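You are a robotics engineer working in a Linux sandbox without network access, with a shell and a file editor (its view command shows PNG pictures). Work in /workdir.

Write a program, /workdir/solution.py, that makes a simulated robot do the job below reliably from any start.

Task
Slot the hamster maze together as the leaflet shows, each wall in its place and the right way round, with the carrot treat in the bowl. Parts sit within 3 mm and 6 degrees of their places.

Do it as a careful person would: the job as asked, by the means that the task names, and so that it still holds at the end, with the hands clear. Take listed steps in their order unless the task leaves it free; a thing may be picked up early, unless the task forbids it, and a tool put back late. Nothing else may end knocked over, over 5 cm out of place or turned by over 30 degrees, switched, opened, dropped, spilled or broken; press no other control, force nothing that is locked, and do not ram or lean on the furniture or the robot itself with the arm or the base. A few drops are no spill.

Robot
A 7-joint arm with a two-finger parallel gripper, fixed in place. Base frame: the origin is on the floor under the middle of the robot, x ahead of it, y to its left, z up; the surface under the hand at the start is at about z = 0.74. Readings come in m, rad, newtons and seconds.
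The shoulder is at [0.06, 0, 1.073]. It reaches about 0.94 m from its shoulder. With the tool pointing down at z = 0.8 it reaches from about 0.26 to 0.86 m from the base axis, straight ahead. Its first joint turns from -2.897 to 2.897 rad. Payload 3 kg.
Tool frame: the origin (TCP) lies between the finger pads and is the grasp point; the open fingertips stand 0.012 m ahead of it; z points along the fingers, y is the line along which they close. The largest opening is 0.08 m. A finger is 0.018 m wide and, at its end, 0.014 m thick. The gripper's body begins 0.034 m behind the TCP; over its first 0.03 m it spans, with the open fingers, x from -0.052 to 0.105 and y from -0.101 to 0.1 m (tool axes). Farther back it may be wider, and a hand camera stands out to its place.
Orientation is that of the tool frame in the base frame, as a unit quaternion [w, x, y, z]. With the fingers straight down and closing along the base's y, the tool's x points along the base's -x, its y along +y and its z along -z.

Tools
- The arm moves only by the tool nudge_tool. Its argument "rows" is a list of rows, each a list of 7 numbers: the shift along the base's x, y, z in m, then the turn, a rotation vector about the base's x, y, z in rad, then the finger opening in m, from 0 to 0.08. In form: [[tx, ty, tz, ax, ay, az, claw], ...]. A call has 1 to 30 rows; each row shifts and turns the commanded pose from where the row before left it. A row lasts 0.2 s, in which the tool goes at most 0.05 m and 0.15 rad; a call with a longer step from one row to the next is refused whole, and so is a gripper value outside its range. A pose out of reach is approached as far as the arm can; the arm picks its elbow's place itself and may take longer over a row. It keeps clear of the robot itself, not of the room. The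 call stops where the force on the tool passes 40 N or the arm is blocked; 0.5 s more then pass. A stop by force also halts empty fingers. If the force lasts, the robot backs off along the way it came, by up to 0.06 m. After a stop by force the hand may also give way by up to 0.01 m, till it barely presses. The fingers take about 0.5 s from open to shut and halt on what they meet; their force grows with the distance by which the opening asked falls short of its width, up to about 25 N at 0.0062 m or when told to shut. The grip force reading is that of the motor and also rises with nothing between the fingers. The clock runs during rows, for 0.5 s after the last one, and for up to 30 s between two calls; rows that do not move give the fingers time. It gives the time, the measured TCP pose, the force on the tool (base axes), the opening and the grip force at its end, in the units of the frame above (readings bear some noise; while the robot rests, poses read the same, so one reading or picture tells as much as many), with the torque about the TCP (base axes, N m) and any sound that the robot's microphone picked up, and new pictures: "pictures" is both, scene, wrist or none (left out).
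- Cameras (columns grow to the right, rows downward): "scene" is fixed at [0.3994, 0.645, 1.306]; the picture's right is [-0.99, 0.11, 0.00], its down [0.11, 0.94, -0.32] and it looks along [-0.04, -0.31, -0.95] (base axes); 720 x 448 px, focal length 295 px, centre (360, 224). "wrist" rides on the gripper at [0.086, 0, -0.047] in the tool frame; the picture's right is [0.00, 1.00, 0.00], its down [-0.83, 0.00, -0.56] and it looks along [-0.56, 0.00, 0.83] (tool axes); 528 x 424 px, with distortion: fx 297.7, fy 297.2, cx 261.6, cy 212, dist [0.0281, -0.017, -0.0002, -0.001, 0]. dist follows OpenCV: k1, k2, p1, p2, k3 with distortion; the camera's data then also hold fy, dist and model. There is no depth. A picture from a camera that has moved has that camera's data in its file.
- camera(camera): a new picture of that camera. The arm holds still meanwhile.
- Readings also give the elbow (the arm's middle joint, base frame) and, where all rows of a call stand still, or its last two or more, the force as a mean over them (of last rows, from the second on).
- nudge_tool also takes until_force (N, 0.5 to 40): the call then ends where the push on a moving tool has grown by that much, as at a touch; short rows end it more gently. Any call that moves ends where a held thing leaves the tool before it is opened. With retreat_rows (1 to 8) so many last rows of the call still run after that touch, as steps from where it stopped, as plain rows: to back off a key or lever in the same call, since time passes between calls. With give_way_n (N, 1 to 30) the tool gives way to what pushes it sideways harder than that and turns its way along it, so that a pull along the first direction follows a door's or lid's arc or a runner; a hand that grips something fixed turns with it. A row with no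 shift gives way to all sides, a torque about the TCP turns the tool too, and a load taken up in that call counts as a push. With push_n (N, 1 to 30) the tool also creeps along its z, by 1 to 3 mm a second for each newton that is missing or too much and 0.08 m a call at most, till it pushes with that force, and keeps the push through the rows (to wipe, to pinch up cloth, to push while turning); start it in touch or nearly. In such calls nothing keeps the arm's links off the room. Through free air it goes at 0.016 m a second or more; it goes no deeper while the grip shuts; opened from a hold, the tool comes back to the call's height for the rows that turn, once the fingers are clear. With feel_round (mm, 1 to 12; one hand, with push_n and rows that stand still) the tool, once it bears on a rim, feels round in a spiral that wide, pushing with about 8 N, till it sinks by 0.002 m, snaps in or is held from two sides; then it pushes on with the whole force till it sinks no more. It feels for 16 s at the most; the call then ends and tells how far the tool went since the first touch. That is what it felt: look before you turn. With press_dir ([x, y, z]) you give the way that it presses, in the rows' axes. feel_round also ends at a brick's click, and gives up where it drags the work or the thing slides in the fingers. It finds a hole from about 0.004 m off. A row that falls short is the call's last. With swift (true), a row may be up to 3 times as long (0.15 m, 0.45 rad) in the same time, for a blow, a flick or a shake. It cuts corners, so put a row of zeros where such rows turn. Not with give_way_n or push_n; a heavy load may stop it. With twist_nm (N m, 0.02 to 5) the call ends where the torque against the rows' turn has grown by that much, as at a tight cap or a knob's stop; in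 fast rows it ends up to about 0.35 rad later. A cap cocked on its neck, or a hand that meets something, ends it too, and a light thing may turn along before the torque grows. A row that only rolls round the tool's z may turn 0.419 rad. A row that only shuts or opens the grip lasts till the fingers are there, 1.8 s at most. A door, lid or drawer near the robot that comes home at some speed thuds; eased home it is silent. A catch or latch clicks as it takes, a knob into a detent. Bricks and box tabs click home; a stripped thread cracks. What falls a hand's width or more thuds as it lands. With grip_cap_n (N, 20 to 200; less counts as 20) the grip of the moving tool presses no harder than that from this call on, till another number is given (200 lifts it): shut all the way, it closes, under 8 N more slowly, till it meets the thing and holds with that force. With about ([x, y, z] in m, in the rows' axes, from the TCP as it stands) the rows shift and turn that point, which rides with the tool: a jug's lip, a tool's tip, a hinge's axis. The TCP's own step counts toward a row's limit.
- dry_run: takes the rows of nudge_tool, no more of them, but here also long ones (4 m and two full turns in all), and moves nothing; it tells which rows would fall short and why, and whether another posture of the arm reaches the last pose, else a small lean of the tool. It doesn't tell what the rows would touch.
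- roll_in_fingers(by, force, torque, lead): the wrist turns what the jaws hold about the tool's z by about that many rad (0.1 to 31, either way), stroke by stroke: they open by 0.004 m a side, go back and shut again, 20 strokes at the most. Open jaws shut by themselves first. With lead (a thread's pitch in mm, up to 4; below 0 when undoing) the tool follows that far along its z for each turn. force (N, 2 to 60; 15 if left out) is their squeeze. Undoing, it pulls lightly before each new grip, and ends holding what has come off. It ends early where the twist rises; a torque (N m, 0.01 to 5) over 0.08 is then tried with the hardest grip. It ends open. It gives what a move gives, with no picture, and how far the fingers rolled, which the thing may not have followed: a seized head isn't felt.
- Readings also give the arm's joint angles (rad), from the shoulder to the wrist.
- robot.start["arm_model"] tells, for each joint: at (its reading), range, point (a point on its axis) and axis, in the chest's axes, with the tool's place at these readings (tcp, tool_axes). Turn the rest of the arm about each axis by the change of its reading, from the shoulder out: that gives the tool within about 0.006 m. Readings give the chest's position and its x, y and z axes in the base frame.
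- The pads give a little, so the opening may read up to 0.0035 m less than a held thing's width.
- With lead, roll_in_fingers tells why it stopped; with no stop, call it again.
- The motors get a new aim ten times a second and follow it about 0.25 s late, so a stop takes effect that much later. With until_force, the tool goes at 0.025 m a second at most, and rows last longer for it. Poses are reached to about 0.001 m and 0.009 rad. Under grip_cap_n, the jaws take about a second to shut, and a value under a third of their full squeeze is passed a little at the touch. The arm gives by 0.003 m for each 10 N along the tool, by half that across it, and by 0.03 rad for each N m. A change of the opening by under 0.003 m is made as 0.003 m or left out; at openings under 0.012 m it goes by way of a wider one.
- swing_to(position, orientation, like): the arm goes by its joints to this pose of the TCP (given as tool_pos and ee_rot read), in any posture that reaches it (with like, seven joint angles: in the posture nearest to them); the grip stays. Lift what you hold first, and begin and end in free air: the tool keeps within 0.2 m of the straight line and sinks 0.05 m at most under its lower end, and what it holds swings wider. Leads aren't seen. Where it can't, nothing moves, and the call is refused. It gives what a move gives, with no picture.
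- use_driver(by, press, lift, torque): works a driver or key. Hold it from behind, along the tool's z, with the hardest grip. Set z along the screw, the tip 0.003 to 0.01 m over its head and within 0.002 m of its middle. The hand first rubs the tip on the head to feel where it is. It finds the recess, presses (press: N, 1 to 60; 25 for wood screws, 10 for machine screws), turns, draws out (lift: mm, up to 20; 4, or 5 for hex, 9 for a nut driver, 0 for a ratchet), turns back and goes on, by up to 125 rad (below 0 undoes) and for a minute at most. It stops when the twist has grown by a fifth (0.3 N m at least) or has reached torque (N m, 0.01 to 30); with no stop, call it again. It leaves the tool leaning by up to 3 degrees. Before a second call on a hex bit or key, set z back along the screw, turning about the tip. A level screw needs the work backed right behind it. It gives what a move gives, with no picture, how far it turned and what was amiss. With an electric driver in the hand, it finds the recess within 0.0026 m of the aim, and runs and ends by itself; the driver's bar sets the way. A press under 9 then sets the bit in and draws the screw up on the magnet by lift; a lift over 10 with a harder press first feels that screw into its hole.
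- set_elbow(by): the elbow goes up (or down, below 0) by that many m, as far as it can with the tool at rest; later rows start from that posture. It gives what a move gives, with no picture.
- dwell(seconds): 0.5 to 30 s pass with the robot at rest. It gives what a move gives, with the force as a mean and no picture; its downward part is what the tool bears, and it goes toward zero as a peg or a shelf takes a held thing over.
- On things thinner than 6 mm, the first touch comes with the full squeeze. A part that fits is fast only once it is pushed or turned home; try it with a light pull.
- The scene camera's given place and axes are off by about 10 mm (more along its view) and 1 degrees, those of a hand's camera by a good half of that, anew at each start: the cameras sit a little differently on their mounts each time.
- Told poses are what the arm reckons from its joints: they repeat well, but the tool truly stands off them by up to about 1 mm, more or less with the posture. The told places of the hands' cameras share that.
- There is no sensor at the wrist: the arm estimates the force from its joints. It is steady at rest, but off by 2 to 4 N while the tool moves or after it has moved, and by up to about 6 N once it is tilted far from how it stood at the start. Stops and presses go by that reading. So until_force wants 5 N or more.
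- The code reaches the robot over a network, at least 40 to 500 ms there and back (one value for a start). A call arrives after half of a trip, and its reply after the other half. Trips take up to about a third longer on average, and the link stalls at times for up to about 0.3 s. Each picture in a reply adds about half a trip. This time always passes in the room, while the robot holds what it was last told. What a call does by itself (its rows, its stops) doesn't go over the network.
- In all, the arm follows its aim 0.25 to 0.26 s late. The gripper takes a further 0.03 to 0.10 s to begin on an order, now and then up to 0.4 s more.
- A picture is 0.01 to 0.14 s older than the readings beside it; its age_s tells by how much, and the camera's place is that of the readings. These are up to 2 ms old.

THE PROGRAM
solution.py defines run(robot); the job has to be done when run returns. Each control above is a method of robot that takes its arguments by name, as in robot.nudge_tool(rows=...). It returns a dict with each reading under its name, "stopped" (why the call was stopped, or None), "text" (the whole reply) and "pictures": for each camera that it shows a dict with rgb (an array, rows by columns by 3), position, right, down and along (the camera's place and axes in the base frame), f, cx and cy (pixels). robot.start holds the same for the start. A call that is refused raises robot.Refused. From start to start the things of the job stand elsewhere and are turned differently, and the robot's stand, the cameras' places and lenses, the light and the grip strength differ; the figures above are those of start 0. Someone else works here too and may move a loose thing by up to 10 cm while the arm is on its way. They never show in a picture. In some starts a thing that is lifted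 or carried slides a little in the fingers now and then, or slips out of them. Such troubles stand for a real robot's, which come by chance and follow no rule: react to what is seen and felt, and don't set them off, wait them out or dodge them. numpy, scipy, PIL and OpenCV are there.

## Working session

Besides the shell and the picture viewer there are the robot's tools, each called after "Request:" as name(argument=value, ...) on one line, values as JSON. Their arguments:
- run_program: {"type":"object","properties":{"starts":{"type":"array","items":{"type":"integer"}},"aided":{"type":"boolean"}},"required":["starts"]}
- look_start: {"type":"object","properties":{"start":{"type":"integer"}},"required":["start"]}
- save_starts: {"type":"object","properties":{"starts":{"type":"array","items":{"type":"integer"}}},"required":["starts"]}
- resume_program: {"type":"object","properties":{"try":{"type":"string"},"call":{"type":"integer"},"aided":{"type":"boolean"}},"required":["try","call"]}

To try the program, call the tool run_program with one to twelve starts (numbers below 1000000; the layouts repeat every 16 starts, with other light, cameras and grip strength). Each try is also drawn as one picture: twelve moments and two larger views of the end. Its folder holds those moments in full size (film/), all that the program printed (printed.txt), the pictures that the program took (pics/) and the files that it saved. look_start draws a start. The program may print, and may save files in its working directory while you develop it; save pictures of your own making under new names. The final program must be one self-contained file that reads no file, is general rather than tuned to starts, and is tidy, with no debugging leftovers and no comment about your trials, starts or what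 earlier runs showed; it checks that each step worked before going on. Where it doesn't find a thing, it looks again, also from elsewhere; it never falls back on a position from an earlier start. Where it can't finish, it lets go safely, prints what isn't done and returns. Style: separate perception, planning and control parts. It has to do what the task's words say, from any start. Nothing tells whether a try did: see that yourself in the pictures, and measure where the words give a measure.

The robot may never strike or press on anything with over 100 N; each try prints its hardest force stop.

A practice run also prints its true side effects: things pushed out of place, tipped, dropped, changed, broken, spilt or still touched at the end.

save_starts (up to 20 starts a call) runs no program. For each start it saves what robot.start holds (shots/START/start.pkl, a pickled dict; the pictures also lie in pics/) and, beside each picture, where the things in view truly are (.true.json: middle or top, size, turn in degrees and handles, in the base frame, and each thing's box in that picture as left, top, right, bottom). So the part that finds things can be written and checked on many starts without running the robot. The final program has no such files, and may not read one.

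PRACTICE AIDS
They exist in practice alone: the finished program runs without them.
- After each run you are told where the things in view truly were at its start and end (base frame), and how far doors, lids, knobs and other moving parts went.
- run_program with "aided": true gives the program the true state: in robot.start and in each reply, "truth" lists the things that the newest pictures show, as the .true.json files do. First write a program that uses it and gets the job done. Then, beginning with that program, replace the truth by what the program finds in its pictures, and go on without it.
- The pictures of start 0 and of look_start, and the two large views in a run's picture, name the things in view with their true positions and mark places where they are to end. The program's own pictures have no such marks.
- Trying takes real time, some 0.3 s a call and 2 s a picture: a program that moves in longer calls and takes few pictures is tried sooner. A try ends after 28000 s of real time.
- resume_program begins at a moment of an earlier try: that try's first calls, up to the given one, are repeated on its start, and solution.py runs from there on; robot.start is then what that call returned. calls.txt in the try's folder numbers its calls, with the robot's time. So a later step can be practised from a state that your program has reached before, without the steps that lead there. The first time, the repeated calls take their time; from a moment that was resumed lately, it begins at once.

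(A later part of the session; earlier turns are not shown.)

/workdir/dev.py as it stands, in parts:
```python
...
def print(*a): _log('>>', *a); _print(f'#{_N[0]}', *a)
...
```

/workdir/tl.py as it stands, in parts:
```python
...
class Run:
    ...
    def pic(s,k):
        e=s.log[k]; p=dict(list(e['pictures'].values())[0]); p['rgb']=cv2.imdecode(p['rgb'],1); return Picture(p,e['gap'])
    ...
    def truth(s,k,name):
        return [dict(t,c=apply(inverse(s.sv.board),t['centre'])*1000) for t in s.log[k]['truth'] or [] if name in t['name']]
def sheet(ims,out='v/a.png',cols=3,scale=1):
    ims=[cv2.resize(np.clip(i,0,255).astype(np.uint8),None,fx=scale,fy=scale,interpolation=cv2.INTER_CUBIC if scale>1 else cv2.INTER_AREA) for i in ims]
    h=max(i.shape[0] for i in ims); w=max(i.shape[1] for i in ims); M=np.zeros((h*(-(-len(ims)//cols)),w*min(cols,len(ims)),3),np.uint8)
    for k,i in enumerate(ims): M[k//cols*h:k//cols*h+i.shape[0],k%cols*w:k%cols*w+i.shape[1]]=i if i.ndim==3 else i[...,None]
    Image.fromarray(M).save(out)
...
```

View /workdir/v/a.png

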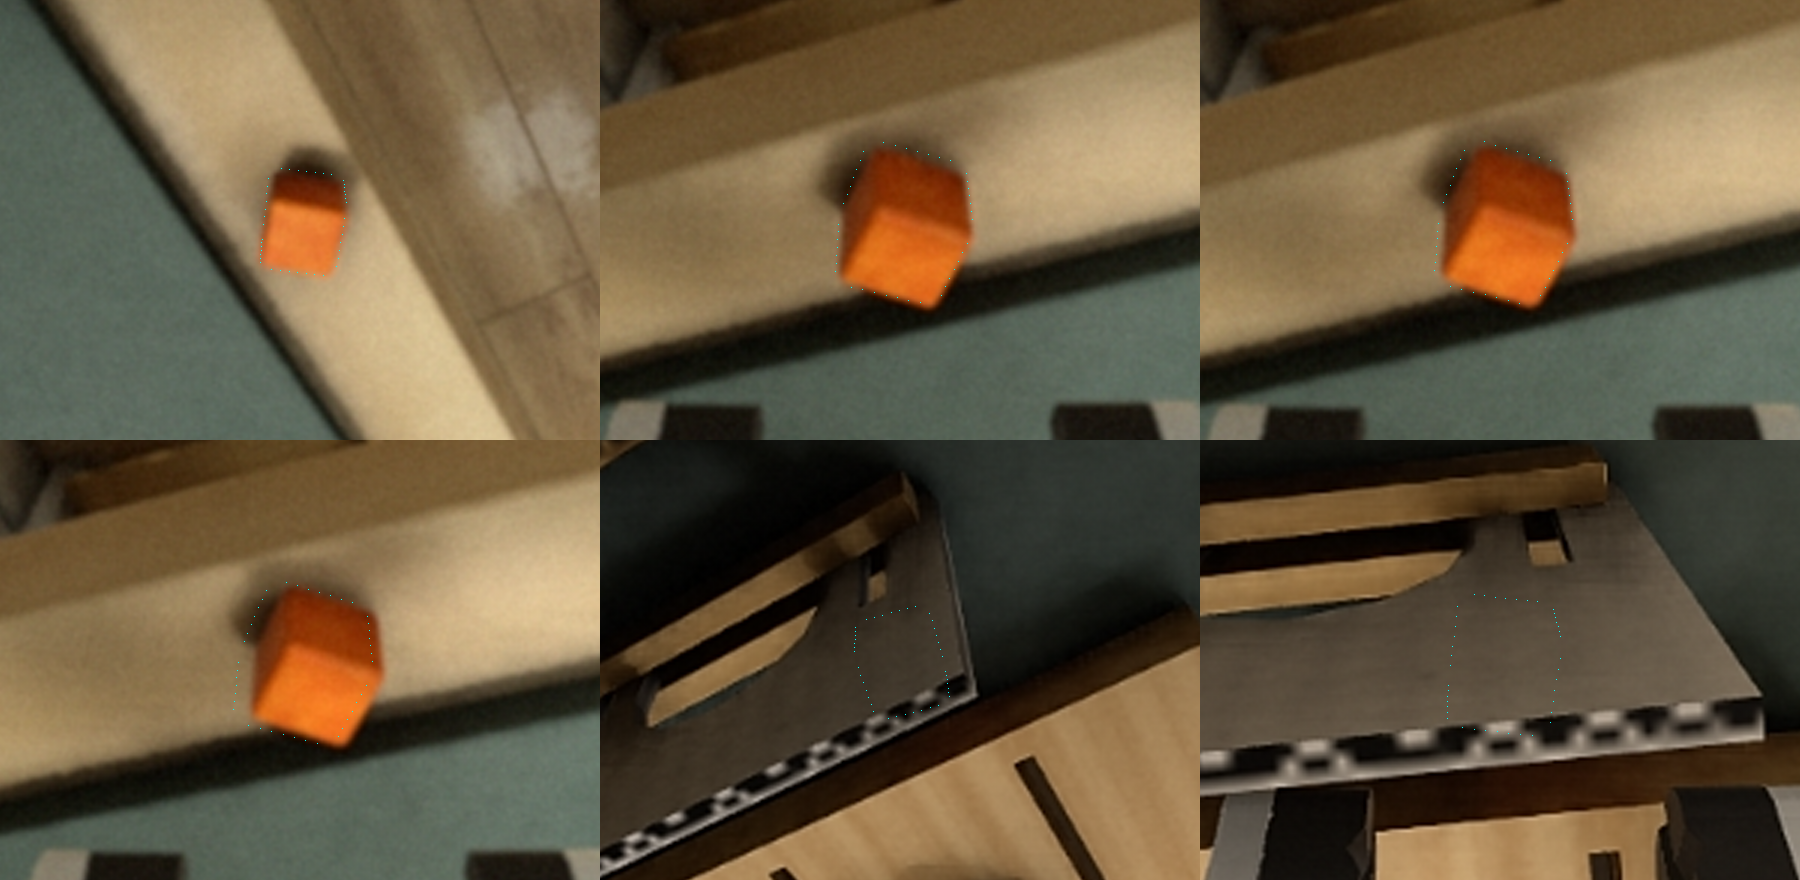

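```bash
cd /workdir && python - <<'EOF'
from tl import *
for n in ('011_start3','011_start11','011_start4','011_start14'):
    R=Run(n); last=None
    for k,e in enumerate(R.log):
        t=R.truth(k,'maze floor')
        if t:
            c=t[0]['c']
            if last is None or np.abs(c-last).max()>1.2: print(n,k,e['n'],c,t[0]['yaw']); last=c
EOF
awk '/== brown long/,/== green long/' runs/011_start3/log.txt | cut -c1-170 | grep -v "measure" | sed -n 14,75p
```

```text
011_start3 0 2 [-0.02 -0.13 -7.62] -45.0
011_start3 64 187 [-1.44 -0.14 -7.62] -45.0
011_start3 72 205 [-2.85 -0.14 -7.62] -45.0
011_start3 74 210 [-9.92 -1.56 -7.62] -44.0
011_start3 86 237 [-9.92 -0.15 -7.62] -44.0
011_start3 313 786 [-9.92 -1.56 -7.62] -44.0
011_start11 0 2 [ 1.46  0.21 -6.49] -45.0
011_start11 73 190 [ 2.87  0.21 -6.49] -45.0
011_start4 0 2 [-0.34  0.62 -8.96] -45.0
011_start4 120 325 [ 1.07  0.62 -8.95] -45.0
011_start14 0 2 [-0.48  0.02 -8.54] -45.0
011_start14 71 186 [ 0.94  0.02 -8.54] -45.0
  sight c[ -0.2 101.2  28.9] yaw 0.1 roll 0.0 pitch -0.0 TRUE c[ -0.8 101.   29.3] yaw 0 tilt 0 z[-12.  70.]
   #155 nudge t267 at[ -0.6 100.9  60.9] off[0. 0. 0.] [0. 0. 0.] F[ 2.   2.1 -0. ] gap 12.0 q3 -0.11 
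   #156 nudge t268 at[ -0.8 100.8  91.3] off[-0.1 -0.1  0.4] [0. 0. 0.] F[ 0.6  0.5 -1. ] gap 12.0 q3 -0.11 
   #157 nudge t270 at[  6.8 141.1 177.2] off[-0.9 -0.4  0.2] [-0.2  0.1 -0. ] F[ 1.3  0.9 -1.1] gap 12.0 q3 -0.10 
   #159 nudge t273 at[ 13.2  30.6 176.7] off[-0.  -0.4 -0.3] [-0.2  0.1 -0. ] F[ 1.7  2.5 -0.8] gap 12.0 q3 -0.14 
 confirm pic53 brown long wall 0.48 c[ -1.  100.9  41.5] yaw -0.1 roll -0.9 pitch -0.4 TRUE c[ -0.8 101.   29.3] yaw 0 tilt 0 z[-12.  70.]
 take c[ -1.  100.9  41.5] yaw -0.1 roll -0.9 pitch -0.4 hold [ 0.  0. 73.] lean -0 TRUE c[ -0.8 101.   29.3] yaw 0 tilt 0 z[-12.  70.]
   #161 nudge t276 at[ -1.5 101.  107.8] off[-0.2 -0.5 -0.7] [0.1 0.5 0.2] F[0.8 1.8 1. ] gap 23.9 q3 -0.11 
   #162 nudge t279 at[ -2.  101.3  73.3] off[-0.7 -0.1 -0.2] [0.2 0.5 0.2] F[0.6 1.2 0.7] gap 23.9 q3 -0.10 
   #163 nudge t280 at[ -1.7 101.3  73.4] off[-0.4 -0.1 -0.1] [ 0.2  0.2 -0.2] F[0.6 1.8 1.3] gap 3.5 q3 -0.10 
   #165 nudge t282 at[ -1.4 100.9  88.2] off[-0.2 -0.6 -0.3] [ 0.2  0.3 -0.2] F[-0.3  2.1 -1.2] gap 3.5 q3 -0.10 
   #166 nudge t284 at[  0.  100.6  96.4] off[ 0.1 -0.4 -0.4] [-0.2  0.2 -0.2] F[ 2.3  1.6 -0.3] gap 3.5 q3 -0.10 
  sight c[  0.  100.9  64.7] yaw -0.2 roll -0.0 pitch 0.2 TRUE c[  0.6 101.   52.3] yaw 0 tilt 1 z[10. 95.]
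   #168 nudge t286 at[ -0.3 100.8  76.5] off[-0.1 -0.3 -0.5] [ 0.2  0.2 -0.2] F[ 0.8  1.8 -0.5] gap 3.5 q3 -0.10 
  sight c[ -0.3 101.1  44.8] yaw 0.1 roll 0.3 pitch -0.0 TRUE c[ -0.1 100.3  32.3] yaw 0 tilt 0 z[-10.  74.]
   #170 nudge t288 at[ -0.3 100.8  76.6] off[-0.4 -0.3 -0.6] [ 0.4  0.2 -0.1] F[ 0.6  1.8 -0.5] gap 3.5 q3 -0.10 
  sight c[ -0.2 101.1  44.9] yaw 0.1 roll 0.3 pitch -0.0 TRUE c[ -0.1 100.3  32.3] yaw 0 tilt 0 z[-10.  74.]
   #172 nudge t290 at[ -0.3 100.9  76.7] off[-0.7 -0.2 -0.6] [0.2 0.1 0. ] F[-0.1  3.  -0.3] gap 3.5 q3 -0.10 
   #173 nudge t292 at[ -0.5 100.7  73.6] off[-0.8 -0.4 16.8] [0.3 0.  0. ] F[-0.1  3.3  1.4] gap 3.5 q3 -0.10 row 5: the force on the tool changed by as much as
  sight c[ -0.  101.   41.6] yaw 0.1 roll -0.2 pitch -0.4 TRUE c[ -0.1 100.3  29.3] yaw 0 tilt 0 z[-12.  70.]
   #175 nudge t295 at[ -1.6 100.9  73.1] off[ 2.9  0.3 -0.5] [-0.1  0.1 -0.1] F[2.4 1.8 3.8] gap 3.5 q3 -0.09 
  sight c[ -0.9 101.1  41.5] yaw -0.1 roll -0.3 pitch -0.6 TRUE c[ -0.8 101.   29.3] yaw 0 tilt 0 z[-12.  70.]
   #177 nudge t297 at[ -3.  100.9  76.3] off[-1.3 -0.1 -2.5] [-0.  -0.5  0. ] F[ 4.3  1.2 -1.2] gap 3.5 q3 -0.10 
  sight c[ -1.8 100.9  44.3] yaw -0.1 roll -0.4 pitch -1.4 TRUE c[ -1.6 100.3  32.3] yaw 0 tilt 1 z[-11.  75.]
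   #179 nudge t298 at[ -1.5 100.7  77.3] off[-1.8 -0.1 -2.2] [-0.1  0.2  0. ] F[1.8 2.  0.6] gap 3.5 q3 -0.07 
  sight c[ -0.9 101.1  44.8] yaw -0.0 roll 0.0 pitch -0.4 TRUE c[ -0.8 101.   33.3] yaw 0 tilt 0 z[-8. 74.]
   #181 nudge t300 at[ -1.3 100.7  77. ] off[-2.   0.  -2.7] [-0.1  0.  -0. ] F[ 1.1  2.1 -1.1] gap 3.5 q3 -0.07 
   #182 nudge t302 at[ -1.8 100.9  73.4] off[-2.5  0.2 15.9] [-0.   0.2 -0. ] F[0.8 1.7 0.3] gap 3.5 q3 -0.07 row 5: the force on the tool changed by as much as
  sight c[ -0.8 101.2  40.8] yaw -0.0 roll -0.1 pitch -0.5 TRUE c[ -0.8 101.   29.3] yaw 0 tilt 0 z[-12.  70.]
   #184 nudge t305 at[ -1.9 100.8  73.4] off[ 3.9 -0.1  0. ] [ 0.2 -0.  -0.4] F[7.  1.6 3.6] gap 3.5 q3 -0.07 
  sight c[ -0.9 101.2  40.8] yaw -0.3 roll 0.3 pitch -0.5 TRUE c[ -0.8 101.   29.3] yaw 0 tilt 0 z[-12.  70.]
   #186 nudge t307 at[ -3.2 100.4  76.2] off[-1.3 -0.4 -3.3] [-0.1 -0.7  0.2] F[5.7 2.2 1.1] gap 3.5 q3 -0.07 
  sight c[ -1.5 100.7  43.3] yaw -0.2 roll 0.2 pitch -1.7 TRUE c[ -2.3 101.   32.3] yaw 0 tilt 1 z[-12.  76.]
   #188 nudge t309 at[ -3.9 101.6  77.8] off[-3.1 -0.3 -3.3] [-0.1 -0.4  0.5] F[ 3.5  1.5 -1.8] gap 3.5 q3 -0.05 
  sight c[  0.8 101.8  43.4] yaw 0.3 roll 0.0 pitch -4.2 TRUE c[ -2.3 101.   34.3] yaw 0 tilt 2 z[-11.  78.]
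   #190 nudge t312 at[ -3.7 102.1  79.8] off[-3.6  0.2 -3. ] [-0.1 -0.4  0.3] F[ 4.9  1.3 -0.2] gap 3.5 q3 -0.01 
   #191 nudge t314 at[ -2.9 102.2  75.8] off[-2.7  0.4 16.1] [-0.2  0.2  0.3] F[3.5 2.3 1. ] gap 3.5 q3 -0.01 row 6: the force on the tool changed by as much as
  sight c[ -0.6 102.3  40.6] yaw -0.1 roll -0.2 pitch -1.4 TRUE c[ -3.  101.7  31.3] yaw 0 tilt 1 z[-12.  75.]
   #193 nudge t318 at[ -3.6 102.2  75.8] off[ 3.3 -0.   0. ] [ 0.3 -0.   0.2] F[7.3 1.4 5. ] gap 3.5 q3 -0.00 
  sight c[ -1.3 102.2  40.5] yaw -0.0 roll 0.0 pitch -1.4 TRUE c[ -3.  101.7  31.3] yaw 0 tilt 1 z[-12.  75.]
   #195 nudge t321 at[ -5.9 102.1  79.4] off[-2.3 -0.1 -2.3] [-0.3 -0.4  0.2] F[ 4.6  0.8 -0.8] gap 3.5 q3 -0.01 
  sight c[ -2.2 102.2  43.9] yaw 0.1 roll -0.2 pitch -3.1 TRUE c[ -4.4 101.7  35.3] yaw 0 tilt 3 z[-12.  82.]
   #197 nudge t324 at[ -5.4 100.7  79.9] off[-4.   0.4 -2.9] [-0.2 -0.6  0.1] F[ 3.9  1.5 -0.7] gap 3.5 q3 0.02 
  sight c[ -2.  100.8  43.5] yaw -0.0 roll 0.1 pitch -2.6 TRUE c[ -4.4 100.3  36.3] yaw 0 tilt 2 z[-10.  82.]
   #199 nudge t328 at[ -3.9 100.   81.5] off[-4.2  0.2 -2.7] [-0.1 -0.2 -0. ] F[ 4.   2.4 -0.3] gap 3.5 q3 0.04 
   #200 nudge t330 at[-3.3 99.9 75.6] off[-3.6  0.1 14.2] [-0.  -0.1  0.1] F[1.1 3.6 1.3] gap 3.5 q3 0.05 row 6: the force on the tool changed by as much as
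  sight c[  4.3 100.2  38.1] yaw -0.1 roll 0.1 pitch -1.1 TRUE c[ -3.7 101.   31.3] yaw 0 tilt 1 z[-12.  74.]
   #202 nudge t334 at[-3.8 99.7 76. ] off[ 3.5 -0.2  0.4] [-0.2 -0.3 -0.3] F[6.7 4.  3.6] gap 3.5 q3 0.05 
  sight c[  2.3 100.   39.3] yaw -0.5 roll -0.0 pitch 0.3 TRUE c[ -4.4 100.3  32.3] yaw 0 tilt 1 z[-12.  75.]
   #204 nudge t338 at[-6.2 99.3 79.2] off[-2.4 -0.4 -4.2] [ 0.  -0.4  0.1] F[ 5.5  4.8 -1.7] gap 3.7 q3 0.05 
  sight c[ 1.  99.6 42.4] yaw -0.2 roll -0.0 pitch -1.0 TRUE c[ -5.8 100.3  35.3] yaw 0 tilt 2 z[-11.  81.]
   #206 nudge t341 at[ -8.1 100.9  82.4] off[-2.2 -0.2 -3.6] [-0.3 -0.4  0. ] F[ 5.2  1.4 -0.4] gap 3.5 q3 0.06 
  sight c[  5.8 101.6  45.2] yaw -0.2 roll -0.3 pitch -2.4 TRUE c[ -6.5 101.   38.3] yaw 0 tilt 4 z[-11.  87.]
   #208 nudge t344 at[-15.5 100.3  83. ] off[-3.7 -0.  -3.3] [-0.1 -0.3  0.3] F[ 2.3  2.  -0.9] gap 3.7 q3 0.08 
   #209 nudge t346 at[-15.  100.1  78.9] off[-3.2 -0.2 16.6] [-0.2  0.2  0.2] F[4.7 2.8 1. ] gap 3.5 q3 0.09 row 5: the force on the tool changed by as much as
  sight c[ -9.4 100.7  39.9] yaw 0.3 roll 0.1 pitch 3.6 TRUE c[-14.3 100.3  35.3] yaw 1 tilt 3 z[-12.  81.]
   #211 nudge t351 at[-11.6 100.3  74.4] off[-0.5  0.2 -4.5] [ 0.1  0.4 -0. ] F[0.5 1.9 2.3] gap 3.7 q3 0.09 
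  sight c[ -6.1 100.6  35.9] yaw 0.2 roll 0.2 pitch 2.4 TRUE c[-12.9 100.3  30.3] yaw 1 tilt 1 z[-12.  73.]
   #213 nudge t354 at[-12.1 100.1  82.6] off[-0.5 -0.2 -1.7] [ 0.3 -0.3  0.1] F[ 0.1  2.8 -1.7] gap 3.5 q3 0.09 
  sight c[ -5.3 100.5  44.1] yaw 0.4 roll 0.3 pitch 1.5 TRUE c[-12.9 100.3  38.3] yaw 1 tilt 1 z[-5. 81.]
   #215 nudge t357 at[-11.7 101.1  84.4] off[-1.2  0.  -0.6] [-0.  -0.3  0.1] F[-0.4  1.3 -0.3] gap 3.7 q3 0.07 
  sight c[ -8.7 101.   46.6] yaw 0.1 roll -0.2 pitch 6.7 TRUE c[-11.5 100.3  40.3] yaw 1 tilt 2 z[-6. 86.]
```

```bash
cd /workdir && awk '/== brown cross/{n++} n==1' runs/011_start11/log.txt | cut -c1-175 | sed 's/row \([0-9]*\): the force.*/TOUCH/' | head -75
```

```text
== brown cross wall (call 287)
 take c[365.  16.  19.] yaw 90.0 roll 0.0 pitch -0.0 hold [ 0.  0. 61.] lean -0 TRUE c[366.3  15.1  21.2] yaw -0 tilt 0 z[-16.  54.]
   #288 nudge t393 at[364.1  14.8  79.7] off[-0.9 -1.2 -0.3] [-0.2  0.1  0.1] F[ 0.6 -0.6  0.8] gap 24.4 q3 -0.27 
   #289 nudge t395 at[364.5  15.5  45.8] off[-0.5 -0.4  0.8] [-0.2  0.1  0. ] F[-0.4 -0.4  0.3] gap 24.4 q3 -0.25 
   #290 nudge t396 at[365.   15.2  45.8] off[-0.  -0.8  0.8] [-0.2 -0.1 -0.1] F[ 1.6 -1.1  0.3] gap 4.0 q3 -0.25 
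   #292 nudge t398 at[364.1  14.6  60.2] off[-0.9 -1.4  0.2] [-0.2  0.  -0.1] F[ 0.6 -0.5 -1.1] gap 3.2 q3 -0.26 
   #293 nudge t402 at[-119.3    9.6  156.7] off[ 0.7 -0.8  0.9] [-0.3  0.1  0.4] F[-0.2 -1.2 -0.4] gap 2.9 q3 -0.13 
  pic109 measure 0.81 slid [ 7.   0.  14.5] [ 0.  -5.8  0. ]
  sight c[-120.3   -0.8  115.3] yaw 90.4 roll 0.2 pitch -5.4 TRUE c[-119.7   10.9  115.3] yaw -0 tilt 1 z[ 78. 150.]
   #295 nudge t406 at[-119.6   24.8  148.8] off[ 0.1 -1.2  0.5] [-0.2  0.1  0.2] F[ 0.3 -0.1 -0.7] gap 2.9 q3 -0.17 
  pic110 measure 0.86 slid [10.4  0.  16.1] [ 0. -3.  0.]
  sight c[-121.1    8.8  107.2] yaw 90.0 roll -0.0 pitch 2.7 TRUE c[-118.2   22.2  107.3] yaw -0 tilt 6 z[ 61. 152.]
   #297 nudge t409 at[-118.7   25.   151.1] off[-0.1 -1.3  0.3] [-0.4 -0.1  0.3] F[-0.8 -0.9 -0.3] gap 2.9 q3 -0.17 
  pic111 measure 0.88 slid [13.5  0.  17.1] [ 0.  -0.7  0. ]
  sight c[-120.     9.2  108.1] yaw 90.0 roll -0.2 pitch 2.5 TRUE c[-117.5   24.3  109.3] yaw -0 tilt 3 z[ 68. 149.]
   #299 nudge t412 at[-118.5   24.8  153.2] off[-0.1 -1.4  0.8] [-0.5 -0.1  0.4] F[ 0.9 -0.2 -0.8] gap 2.9 q3 -0.17 
   #300 nudge t414 at[-117.9   25.6  112.8] off[ 0.5 -0.6 26.2] [-0.3 -0.   0.2] F[-0.7  0.  -1.2] gap 2.9 q3 -0.15 TOUCH
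  pic112 measure 0.88 slid [13.8  0.  17.4] [ 0.  -0.5  0. ]
  sight c[-119.6   11.5   69. ] yaw 90.0 roll 0.0 pitch 0.1 TRUE c[-117.4   27.2   71.3] yaw -0 tilt 0 z[ 35. 106.]
   #302 nudge t418 at[-118.8   25.5  112.4] off[-0.8 -0.1 -0.4] [ 0.4 -0.  -0.3] F[ 0.4 -1.3  3.4] gap 2.9 q3 -0.15 
  pic113 measure 0.88 slid [13.6  0.  17.3] [ 0.  -0.7  0. ]
  sight c[-120.4   11.5   68.6] yaw 89.6 roll 0.1 pitch -0.4 TRUE c[-118.1   26.5   71.3] yaw -0 tilt 0 z[ 35. 105.]
   #304 nudge t422 at[-118.1   25.7  151.9] off[ 0.6  0.2 -2.7] [-0.1  0.1 -0. ] F[-0.8 -0.8 -0.3] gap 2.9 q3 -0.15 
  pic114 measure 0.88 slid [13.6  0.  17.3] [ 0.  -0.7  0. ]
  sight c[-120.    11.9  108.1] yaw 89.7 roll 0.1 pitch -0.4 TRUE c[-117.5   27.2  110.3] yaw -0 tilt 0 z[ 74. 144.]
   #306 nudge t425 at[-118.4   24.8  152.8] off[ 0.6 -0.1 -2.7] [-0.2  0.4  0.2] F[-0.1 -0.6 -0.3] gap 2.9 q3 -0.15 
  pic115 measure 0.88 slid [13.6  0.  17.3] [ 0.  -0.7  0. ]
  sight c[-120.2   10.6  109.2] yaw 90.2 roll 0.3 pitch 0.1 TRUE c[-118.2   26.4  111.3] yaw -0 tilt 1 z[ 74. 146.]
   #308 nudge t428 at[-118.4   24.8  152.7] off[ 0.6 -0.4 -2.6] [-0.5  0.1  0.4] F[-0.2 -0.1 -0.2] gap 2.9 q3 -0.15 
   #309 nudge t431 at[-119.    25.1  112.3] off[ 0.  -0.1 25.5] [-0.4  0.1  0.3] F[ 0.1 -0.6 -0.2] gap 2.9 q3 -0.14 TOUCH
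  pic116 measure 0.88 slid [13.7  0.  17.5] [ 0.  -0.7  0. ]
  sight c[-120.2   10.8   68.6] yaw 90.1 roll -0.2 pitch 0.2 TRUE c[-118.1   26.5   71.3] yaw -0 tilt 0 z[ 35. 105.]
   #311 nudge t435 at[-118.8   25.4  112. ] off[ 0.1  0.3 -0.3] [ 0.2  0.2 -0.2] F[-0.3 -1.6  3.5] gap 2.9 q3 -0.13 
  pic117 measure 0.88 slid [13.3  0.  17.5] [ 0.  -0.9  0. ]
  sight c[-120.2   11.5   68.3] yaw 89.9 roll -0.1 pitch -0.2 TRUE c[-117.4   27.2   71.3] yaw -0 tilt 0 z[ 35. 105.]
   #313 nudge t439 at[-119.    24.8  152.6] off[-0.1 -0.5 -2.2] [ 0.  0. -0.] F[-0.4 -0.4 -1.1] gap 2.9 q3 -0.14 
  pic118 measure 0.88 slid [13.3  0.  17.5] [ 0.  -0.9  0. ]
  sight c[-120.5   11.   108.7] yaw 89.9 roll -0.1 pitch -0.2 TRUE c[-118.2   26.4  111.3] yaw -0 tilt 0 z[ 75. 145.]
   #315 nudge t442 at[-119.    24.8  152.5] off[-0.  -0.8 -2.6] [ 0.2 -0.1 -0.1] F[-0.6 -0.4 -1.2] gap 2.9 q3 -0.14 
  pic119 measure 0.88 slid [13.3  0.  17.5] [ 0.  -0.9  0. ]
  sight c[-120.5   10.9  108.6] yaw 89.9 roll -0.1 pitch -0.2 TRUE c[-118.2   26.4  111.3] yaw -0 tilt 0 z[ 75. 145.]
   #317 nudge t444 at[-119.1   24.9  153.4] off[ 0.  -0.9 -2. ] [-0.   0.   0.2] F[ 0.5 -0.8 -1.6] gap 2.9 q3 -0.13 
   #318 nudge t447 at[-118.2   25.6  112.6] off[ 0.9 -0.2 25.6] [-0.   0.   0.2] F[-0.1 -0.6  0.5] gap 2.9 q3 -0.12 TOUCH
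  pic120 measure 0.88 slid [13.   0.  17.3] [ 0.  -1.2  0. ]
  sight c[-119.8   11.5   69. ] yaw 90.4 roll 0.0 pitch -0.1 TRUE c[-117.4   27.2   71.3] yaw -0 tilt 0 z[ 35. 106.]
   #320 nudge t451 at[-118.7   25.8  112.2] off[-0.5  0.2 -0.4] [ 0.2 -0.2 -0.1] F[ 0.6 -0.3  5. ] gap 2.9 q3 -0.12 
  pic121 measure 0.88 slid [13.8  0.  17.5] [ 0.  -0.7  0. ]
  sight c[-120.2   11.4   68.4] yaw 90.2 roll -0.1 pitch 0.3 TRUE c[-118.1   27.9   71.3] yaw -0 tilt 0 z[ 35. 105.]
   #322 nudge t455 at[-118.9   25.3  152.4] off[-0.2 -0.5 -2.6] [-0.4  0.2 -0. ] F[-0.4  1.6 -1.5] gap 2.9 q3 -0.12 
  pic122 measure 0.88 slid [13.8  0.  17.6] [ 0.  -0.7  0. ]
  sight c[-120.4   10.6  108.5] yaw 90.3 roll 0.0 pitch 0.7 TRUE c[-118.2   26.4  111.3] yaw -0 tilt 0 z[ 74. 146.]
   #324 nudge t458 at[-117.8   25.1  153.3] off[-0.2 -0.6 -2.3] [-0.3  0.  -0.2] F[-0.6 -0.4 -0.6] gap 2.9 q3 -0.12 
  pic123 measure 0.88 slid [12.9  0.  17.3] [ 0.  -1.3  0. ]
  sight c[-119.3   11.2  109.4] yaw 89.8 roll -0.2 pitch -0.7 TRUE c[-116.8   26.4  112.3] yaw -0 tilt 0 z[ 75. 146.]
   #326 nudge t460 at[-117.8   26.2  152.3] off[-0.3  0.2 -2.7] [-0.1 -0.1  0.1] F[-0.1 -0.6 -0.8] gap 2.9 q3 -0.12 
   #327 nudge t463 at[-118.4   26.2  112.2] off[-0.9  0.2 25.4] [-0.1 -0.1  0.1] F[-0.1 -0.6  0.1] gap 2.9 q3 -0.11 TOUCH
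  pic124 measure 0.88 slid [12.8  0.  17.3] [ 0.  -1.4  0. ]
  sight c[-119.7   12.1   68.5] yaw 90.3 roll -0.0 pitch -0.4 TRUE c[-118.1   27.9   71.3] yaw -0 tilt 0 z[ 35. 105.]
   #329 nudge t467 at[-118.    26.2  112.1] off[ 0.4  0.1 -0.1] [-0.1  0.1 -0.3] F[-0.7 -1.   3.1] gap 2.9 q3 -0.10 
  pic125 measure 0.88 slid [12.9  0.  17.4] [ 0.  -1.3  0. ]
  sight c[-119.6   12.1   68.3] yaw 90.0 roll 0.1 pitch -0.2 TRUE c[-117.4   27.2   71.3] yaw -0 tilt 0 z[ 35. 105.]
   #331 nudge t471 at[-118.4   25.5  152.5] off[-0.4 -0.7 -2.3] [-0. -0.  0.] F[ 0.1 -0.3 -1.3] gap 2.9 q3 -0.11 
  pic126 measure 0.88 slid [12.9  0.  17.4] [ 0.  -1.3  0. ]
  sight c[-119.7   11.3  108.8] yaw 90.0 roll 0.1 pitch -0.2 TRUE c[-117.5   27.2  111.3] yaw -0 tilt 0 z[ 75. 145.]
   #333 nudge t473 at[-118.    26.4  152.2] off[ 0.3 -0.6 -2.8] [0.2 0.1 0. ] F[ 0.  -0.7 -1.6] gap 2.9 q3 -0.11 
  pic127 measure 0.88 slid [12.9  0.  17.4] [ 0.  -1.3  0. ]
  sight c[-119.5   12.3  108.5] yaw 90.0 roll 0.1 pitch -0.2 TRUE c[-117.5   28.6  111.3] yaw -0 tilt 0 z[ 75. 145.]
   #335 nudge t476 at[-119.1   26.7  153.6] off[-0.1 -0.1 -1.8] [-0.3 -0.1  0. ] F[ 0.4 -0.5 -1.6] gap 2.9 q3 -0.11 
   #336 nudge t479 at[-118.8   26.8  112.7] off[ 0.1 -0.1 25.8] [-0.3  0.  -0.1] F[ 0.4 -1.1 -0. ] gap 2.9 q3 -0.09 TOUCH
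  pic128 measure 0.88 slid [12.8  0.  17.5] [ 0.  -1.4  0. ]
  sight c[-120.3   12.3   69. ] yaw 90.0 roll -0.2 pitch 0.3 TRUE c[-118.1   27.9   71.3] yaw -0 tilt 0 z[ 35. 106.]
   #338 nudge t483 at[-118.4   26.7  112.2] off[ 0.4 -0.1 -0.5] [0.3 0.  0.1] F[-0.6 -0.7  3.2] gap 2.9 q3 -0.09 
  pic129 measure 0.88 slid [12.3  0.  17.5] [ 0.  -1.8  0. ]
  sight c[-119.9   12.5   68.3] yaw 90.0 roll -0.2 pitch -0.3 TRUE c[-118.1   27.9   71.3] yaw -0 tilt 0 z[ 35. 105.]
   #340 nudge t487 at[-118.6   26.4  152. ] off[-0.1 -0.3 -2.9] [ 0. -0. -0.] F[ 0.3 -1.3 -1.7] gap 2.9 q3 -0.09 
```

```bash
cd /workdir && awk '/== brown cross/{n++} n==2' runs/011_start4/log.txt | cut -c1-175 | sed 's/row \([0-9]*\): the force.*/TOUCH/' | head -50; awk '/== pink/,/== red post/' runs/011_start4/log.txt | cut -c1-200 | head -20
```

```text
== brown cross wall (call 264)
 take c[365.   15.9  19. ] yaw 90.0 roll 0.0 pitch -0.0 hold [-60.   0.  61.] lean 20 TRUE c[365.2  16.9  18.3] yaw 0 tilt 0 z[-16.  54.]
   #265 nudge t436 at[364.4 -43.6  79.5] off[-0.6  0.5 -0.5] [-0.2 -0.1 -0.2] F[ 0.1  1.7 -0.1] gap 24.0 q3 -0.04 
   #266 nudge t438 at[364.6 -43.6  44.6] off[-0.4  0.5 -0.4] [-0.2 -0.1 -0.2] F[-0.7  1.6  0.5] gap 24.0 q3 -0.04 
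   #267 nudge t440 at[364.8 -43.7  44.8] off[-0.2  0.4 -0.2] [-0.1 -0.1 -0.1] F[0.6 1.1 0.8] gap 3.8 q3 -0.04 
   #269 nudge t441 at[364.9 -43.5  60.3] off[-0.1  0.6  0.3] [-0.2 -0.1 -0.2] F[-0.9  1.2  0. ] gap 3.8 q3 -0.04 
   #270 nudge t445 at[119.5 -47.9 154.6] off[-0.5  0.9 -0.3] [ 0.1 -0.1 -0.2] F[-0.8 -1.3  0.5] gap 3.8 q3 -0.04 
  pic96 measure 0.73 slid [ 1.5  0.  13.3] [ 0.  10.9  0. ]
  sight c[119.7  20.9 115.2] yaw 89.8 roll -0.0 pitch 10.9 TRUE c[119.8  11.8 128.1] yaw 0 tilt 0 z[ 94. 164.]
   #272 nudge t449 at[119.8 -64.2 134.4] off[-0.6  0.8 -0.4] [-0.1  0.  -0.2] F[-1.8 -0.7  1. ] gap 3.8 q3 0.21 
  pic97 measure 0.68 slid [ 3.1  0.  12. ] [ 0.  10.3  0. ]
  sight c[119.9   8.9 109.1] yaw 90.0 roll 0.1 pitch -0.4 TRUE c[119.8   0.5 120.1] yaw 0 tilt 11 z[ 67. 174.]
   #274 nudge t453 at[120.1 -62.2 134.3] off[-0.4  0.6 -0.9] [ 0.2  0.3 -0.1] F[-2.7  1.3  0.6] gap 3.8 q3 0.21 
  pic98 measure 0.69 slid [ 3.1  0.  12. ] [ 0.  10.3  0. ]
  sight c[120.2  10.8 108.9] yaw 90.0 roll 0.1 pitch -0.4 TRUE c[119.8   1.9 120.1] yaw 0 tilt 11 z[ 67. 174.]
   #276 nudge t456 at[120.2 -62.  134.4] off[-0.1  0.4 -1.3] [-0.   0.4  0.3] F[-2.1 -0.4  1.3] gap 3.8 q3 0.20 
   #277 nudge t459 at[120.  -60.6  91.7] off[-0.2  1.7 22.6] [ 0.1 -0.1 -0.1] F[0.6 0.7 0.8] gap 3.8 q3 0.22 TOUCH
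  pic99 measure 0.70 slid [ 0.2  0.  -0.1] [0. 0. 0.]
  sight c[120.2   2.3  77. ] yaw 90.1 roll -0.3 pitch -10.2 TRUE c[119.8   3.4  77.1] yaw 0 tilt 10 z[ 25. 130.]
   #279 nudge t464 at[119.5 -63.1  91.7] off[-0.5  1.5 -0. ] [ 0.6  0.2 -0. ] F[-1.8  6.   3.1] gap 3.8 q3 0.25 
  pic100 measure 0.82 slid [0.  0.  0.7] [ 0.  -0.2  0. ]
  sight c[119.9   0.6  76.6] yaw 90.0 roll -0.2 pitch -11.0 TRUE c[120.5   1.3  78.1] yaw 0 tilt 12 z[ 24. 135.]
   #281 nudge t469 at[119.6 -65.4 134.4] off[ 0.1 -2.3 -2.7] [-0.7  0.  -0.1] F[-0.   1.8  0.6] gap 3.8 q3 0.18 
  pic101 measure 0.79 slid [0.9 0.  1.4] [0.  0.1 0. ]
  sight c[119.7  -2.4 118. ] yaw 90.1 roll -0.1 pitch -10.1 TRUE c[119.8  -0.9 121.1] yaw 0 tilt 12 z[ 67. 178.]
   #283 nudge t473 at[119.6 -48.8 135.9] off[-0.2 -2.6 -2.6] [-0.7  0.1  0.4] F[-0.4 -1.2  1.2] gap 3.8 q3 -0.04 
  pic102 measure 0.72 slid [-0.5  0.   1. ] [ 0.  -0.5  0. ]
  sight c[119.5  11.  109.1] yaw 90.4 roll -0.0 pitch -0.5 TRUE c[119.1  12.5 111.1] yaw 0 tilt 2 z[ 74. 150.]
   #285 nudge t477 at[119.7 -48.8 135.8] off[-0.1 -2.2 -3.1] [-0.6  0.1  0.3] F[-0.5  0.4  1.2] gap 3.8 q3 -0.05 
   #286 nudge t479 at[120.3 -49.2  95.8] off[ 0.5 -2.6 25.6] [-0.6  0.1  0.3] F[0.1 1.3 0.9] gap 3.8 q3 -0.01 TOUCH
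  pic103 measure 0.76 slid [0.1 0.  0.8] [ 0.  -0.4  0. ]
  sight c[120.6  10.7  68.3] yaw 89.9 roll 0.0 pitch 0.1 TRUE c[120.5  11.2  71.1] yaw 0 tilt 1 z[ 34. 109.]
   #288 nudge t484 at[119.8 -49.1  95.7] off[-0.5  0.1 -0.1] [-0.3  0.  -0.2] F[0.6 1.7 3.2] gap 3.8 q3 -0.01 
  pic104 measure 0.78 slid [-0.3  0.   1. ] [ 0.  -0.3  0. ]
  sight c[120.1  10.7  67.9] yaw 89.8 roll 0.1 pitch 0.3 TRUE c[119.8  11.9  70.1] yaw 0 tilt 1 z[ 35. 108.]
   #290 nudge t489 at[119.7 -49.1 138.2] off[-0.1  0.   0. ] [ 0.1 -0.  -0. ] F[ 0.5  1.3 -2.2] gap 3.8 q3 -0.04 
  pic105 measure 0.77 slid [-0.3  0.   1. ] [ 0.  -0.3  0. ]
  sight c[120.   10.3 110.7] yaw 89.8 roll 0.1 pitch 0.3 TRUE c[119.8  11.8 113.1] yaw 0 tilt 1 z[ 77. 151.]
   #292 nudge t492 at[119.7 -49.4 135.8] off[ 0.5 -0.1 -0.4] [ 0.2  0.  -0.1] F[ 0.6  1.  -0.8] gap 3.8 q3 -0.03 
  pic106 measure 0.76 slid [15.3  0.  -5.1] [0.  3.3 0. ]
  sight c[120.   -4.1 109.6] yaw 89.8 roll -0.0 pitch 3.4 TRUE c[119.8  11.8 111.1] yaw 0 tilt 1 z[ 74. 150.]
   #294 nudge t496 at[119.1 -36.5 132.5] off[ 0.5 -0.1 -0.4] [0.1 0.  0.2] F[ 0.   0.3 -0.7] gap 3.8 q3 0.02 
   #295 nudge t498 at[119.  -36.2  94.2] off[ 0.4  0.2 27.6] [0.1 0.1 0.1] F[-0.6  1.4  2.4] gap 3.8 q3 0.06 TOUCH
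  pic107 measure 0.77 slid [-0.9  0.   1.4] [ 0.  -0.3  0. ]
  sight c[119.2  25.8  70.5] yaw 90.1 roll 0.0 pitch -3.4 TRUE c[119.1  26.7  73.2] yaw 0 tilt 5 z[ 30. 117.]
   #297 nudge t503 at[119.2 -40.4  93.4] off[ 0.1 -0.2 -0.8] [ 0.3 -0.2 -0.3] F[-0.4  0.1  3.1] gap 3.8 q3 0.07 
  pic108 measure 0.79 slid [-0.3  0.   0.8] [ 0.  -0.5  0. ]
  sight c[119.6  20.7  70.6] yaw 90.0 roll -0.1 pitch -4.0 TRUE c[119.1  22.5  73.2] yaw 0 tilt 5 z[ 30. 118.]
   #299 nudge t508 at[118.7 -40.5 133.2] off[-0.5 -0.  -1.4] [-0.1  0.1  0. ] F[ 0.3  0.4 -0.4] gap 3.8 q3 0.04 
  pic109 measure 0.77 slid [0.1 0.  0.7] [ 0.  -0.5  0. ]
== pink cross wall (call 359)
 take c[275.   15.9  19. ] yaw 90.0 roll 0.0 pitch -0.0 hold [-50.   0.  61.] lean -0 TRUE c[274.7  16.9  18.3] yaw 0 tilt 0 z[-16.  54.]
   #360 nudge t634 at[273.6 -32.3  79.4] off[-1.4  1.8 -0.6] [-0.2  0.2 -0.1] F[-0.   0.7  0.7] gap 24.0 q3 -0.07 
   #361 nudge t636 at[273.4 -31.9  44.3] off[-1.6  2.2 -0.7] [-0.2  0.2 -0.1] F[-0.4  2.1  0. ] gap 24.0 q3 -0.07 
   #362 nudge t637 at[274.4 -32.5  44.9] off[-0.6  1.6 -0.1] [-0.2 -0.1  0. ] F[0.5 1.3 1.9] gap 3.8 q3 -0.07 
   #364 nudge t638 at[272.3 -31.9  59. ] off[-2.7  2.2 -1. ] [-0.2  0.2 -0.1] F[-1.   1.1 -0.1] gap 3.8 q3 -0.07 
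   #365 nudge t641 at[ 59.2 -35.4 154.9] off[-0.8  2.2 -0.1] [-0.1 -0.2 -0.1] F[ 2.5 -0.1  0.4] gap 0.0 q3 -0.07 row 12: the held thing left the tool; the commande
>> pink cross wall: it slipped out of the fingers
   #366 nudge t642 at[ 58.8 -35.3 154.8] off[-0.4  0.1 -0.1] [ 0.1  0.2 -0. ] F[ 1.4 -1.4  0.9] gap 12.2 q3 -0.07 
   #367 nudge t643 at[ 58.7 -35.4 160.1] off[-0.4 -0.   0.1] [-0.1  0.1 -0. ] F[-2.7  0.1 -0.6] gap 12.2 q3 -0.07 
   #368 nudge t645 at[ 58.9 -26.8 201.4] off[-0.4  0.3 -0. ] [ 0.2 -0.1 -0.1] F[-1.8 -0.4  1.4] gap 12.2 q3 -0.07 
   #370 nudge t648 at[129.4 -27.5 201.2] off[ 0.1 -0.5 -0.2] [ 0.1 -0.  -0.1] F[-2.1  0.3 -0.1] gap 12.2 q3 -0.08 
   #372 nudge t650 at[-10.9 -27.1 201. ] off[-0.2 -0.1 -0.4] [ 0.1 -0.  -0.1] F[ 0.5  0.4 -1. ] gap 12.2 q3 -0.03 
   #374 nudge t655 at[ 99.4  13.5 201.2] off[-0.1  0.3 -0.2] [ 0.2 -0.1 -0. ] F[-2.   1.1  1.3] gap 12.2 q3 0.19 
   #376 nudge t662 at[ 18.2  13.7 201. ] off[-0.9  0.5 -0.4] [ 0.3  0.  -0.2] F[-3.  -0.8  0.8] gap 12.2 q3 -0.30 
>> pink cross wall: the pink cross wall was not found
   #378 nudge t663 at[ 18.2  13.7 201. ] off[-0.9  0.5 -0.4] [ 0.3  0.  -0.2] F[-3.  -0.8  0.9] gap 24.0 q3 -0.30 
   #379 nudge t664 at[ 18.2  13.7 201. ] off[-0.9  0.5 -0.4] [ 0.3  0.  -0.2] F[-3.  -0.7  0.9] gap 24.0 q3 -0.30 
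== red post (call 379)
```

```bash
cd /workdir
python - <<'EOF'
from tl import *
ims=[]
for name,ks in (('011_start11',(108,109,112)),('011_start4',(95,96,103))):
    R=Run(name)
    for k in ks: ims.append(R.pic(k).rgb)
sheet(ims,cols=3)
EOF
```

```text
(no output)
```

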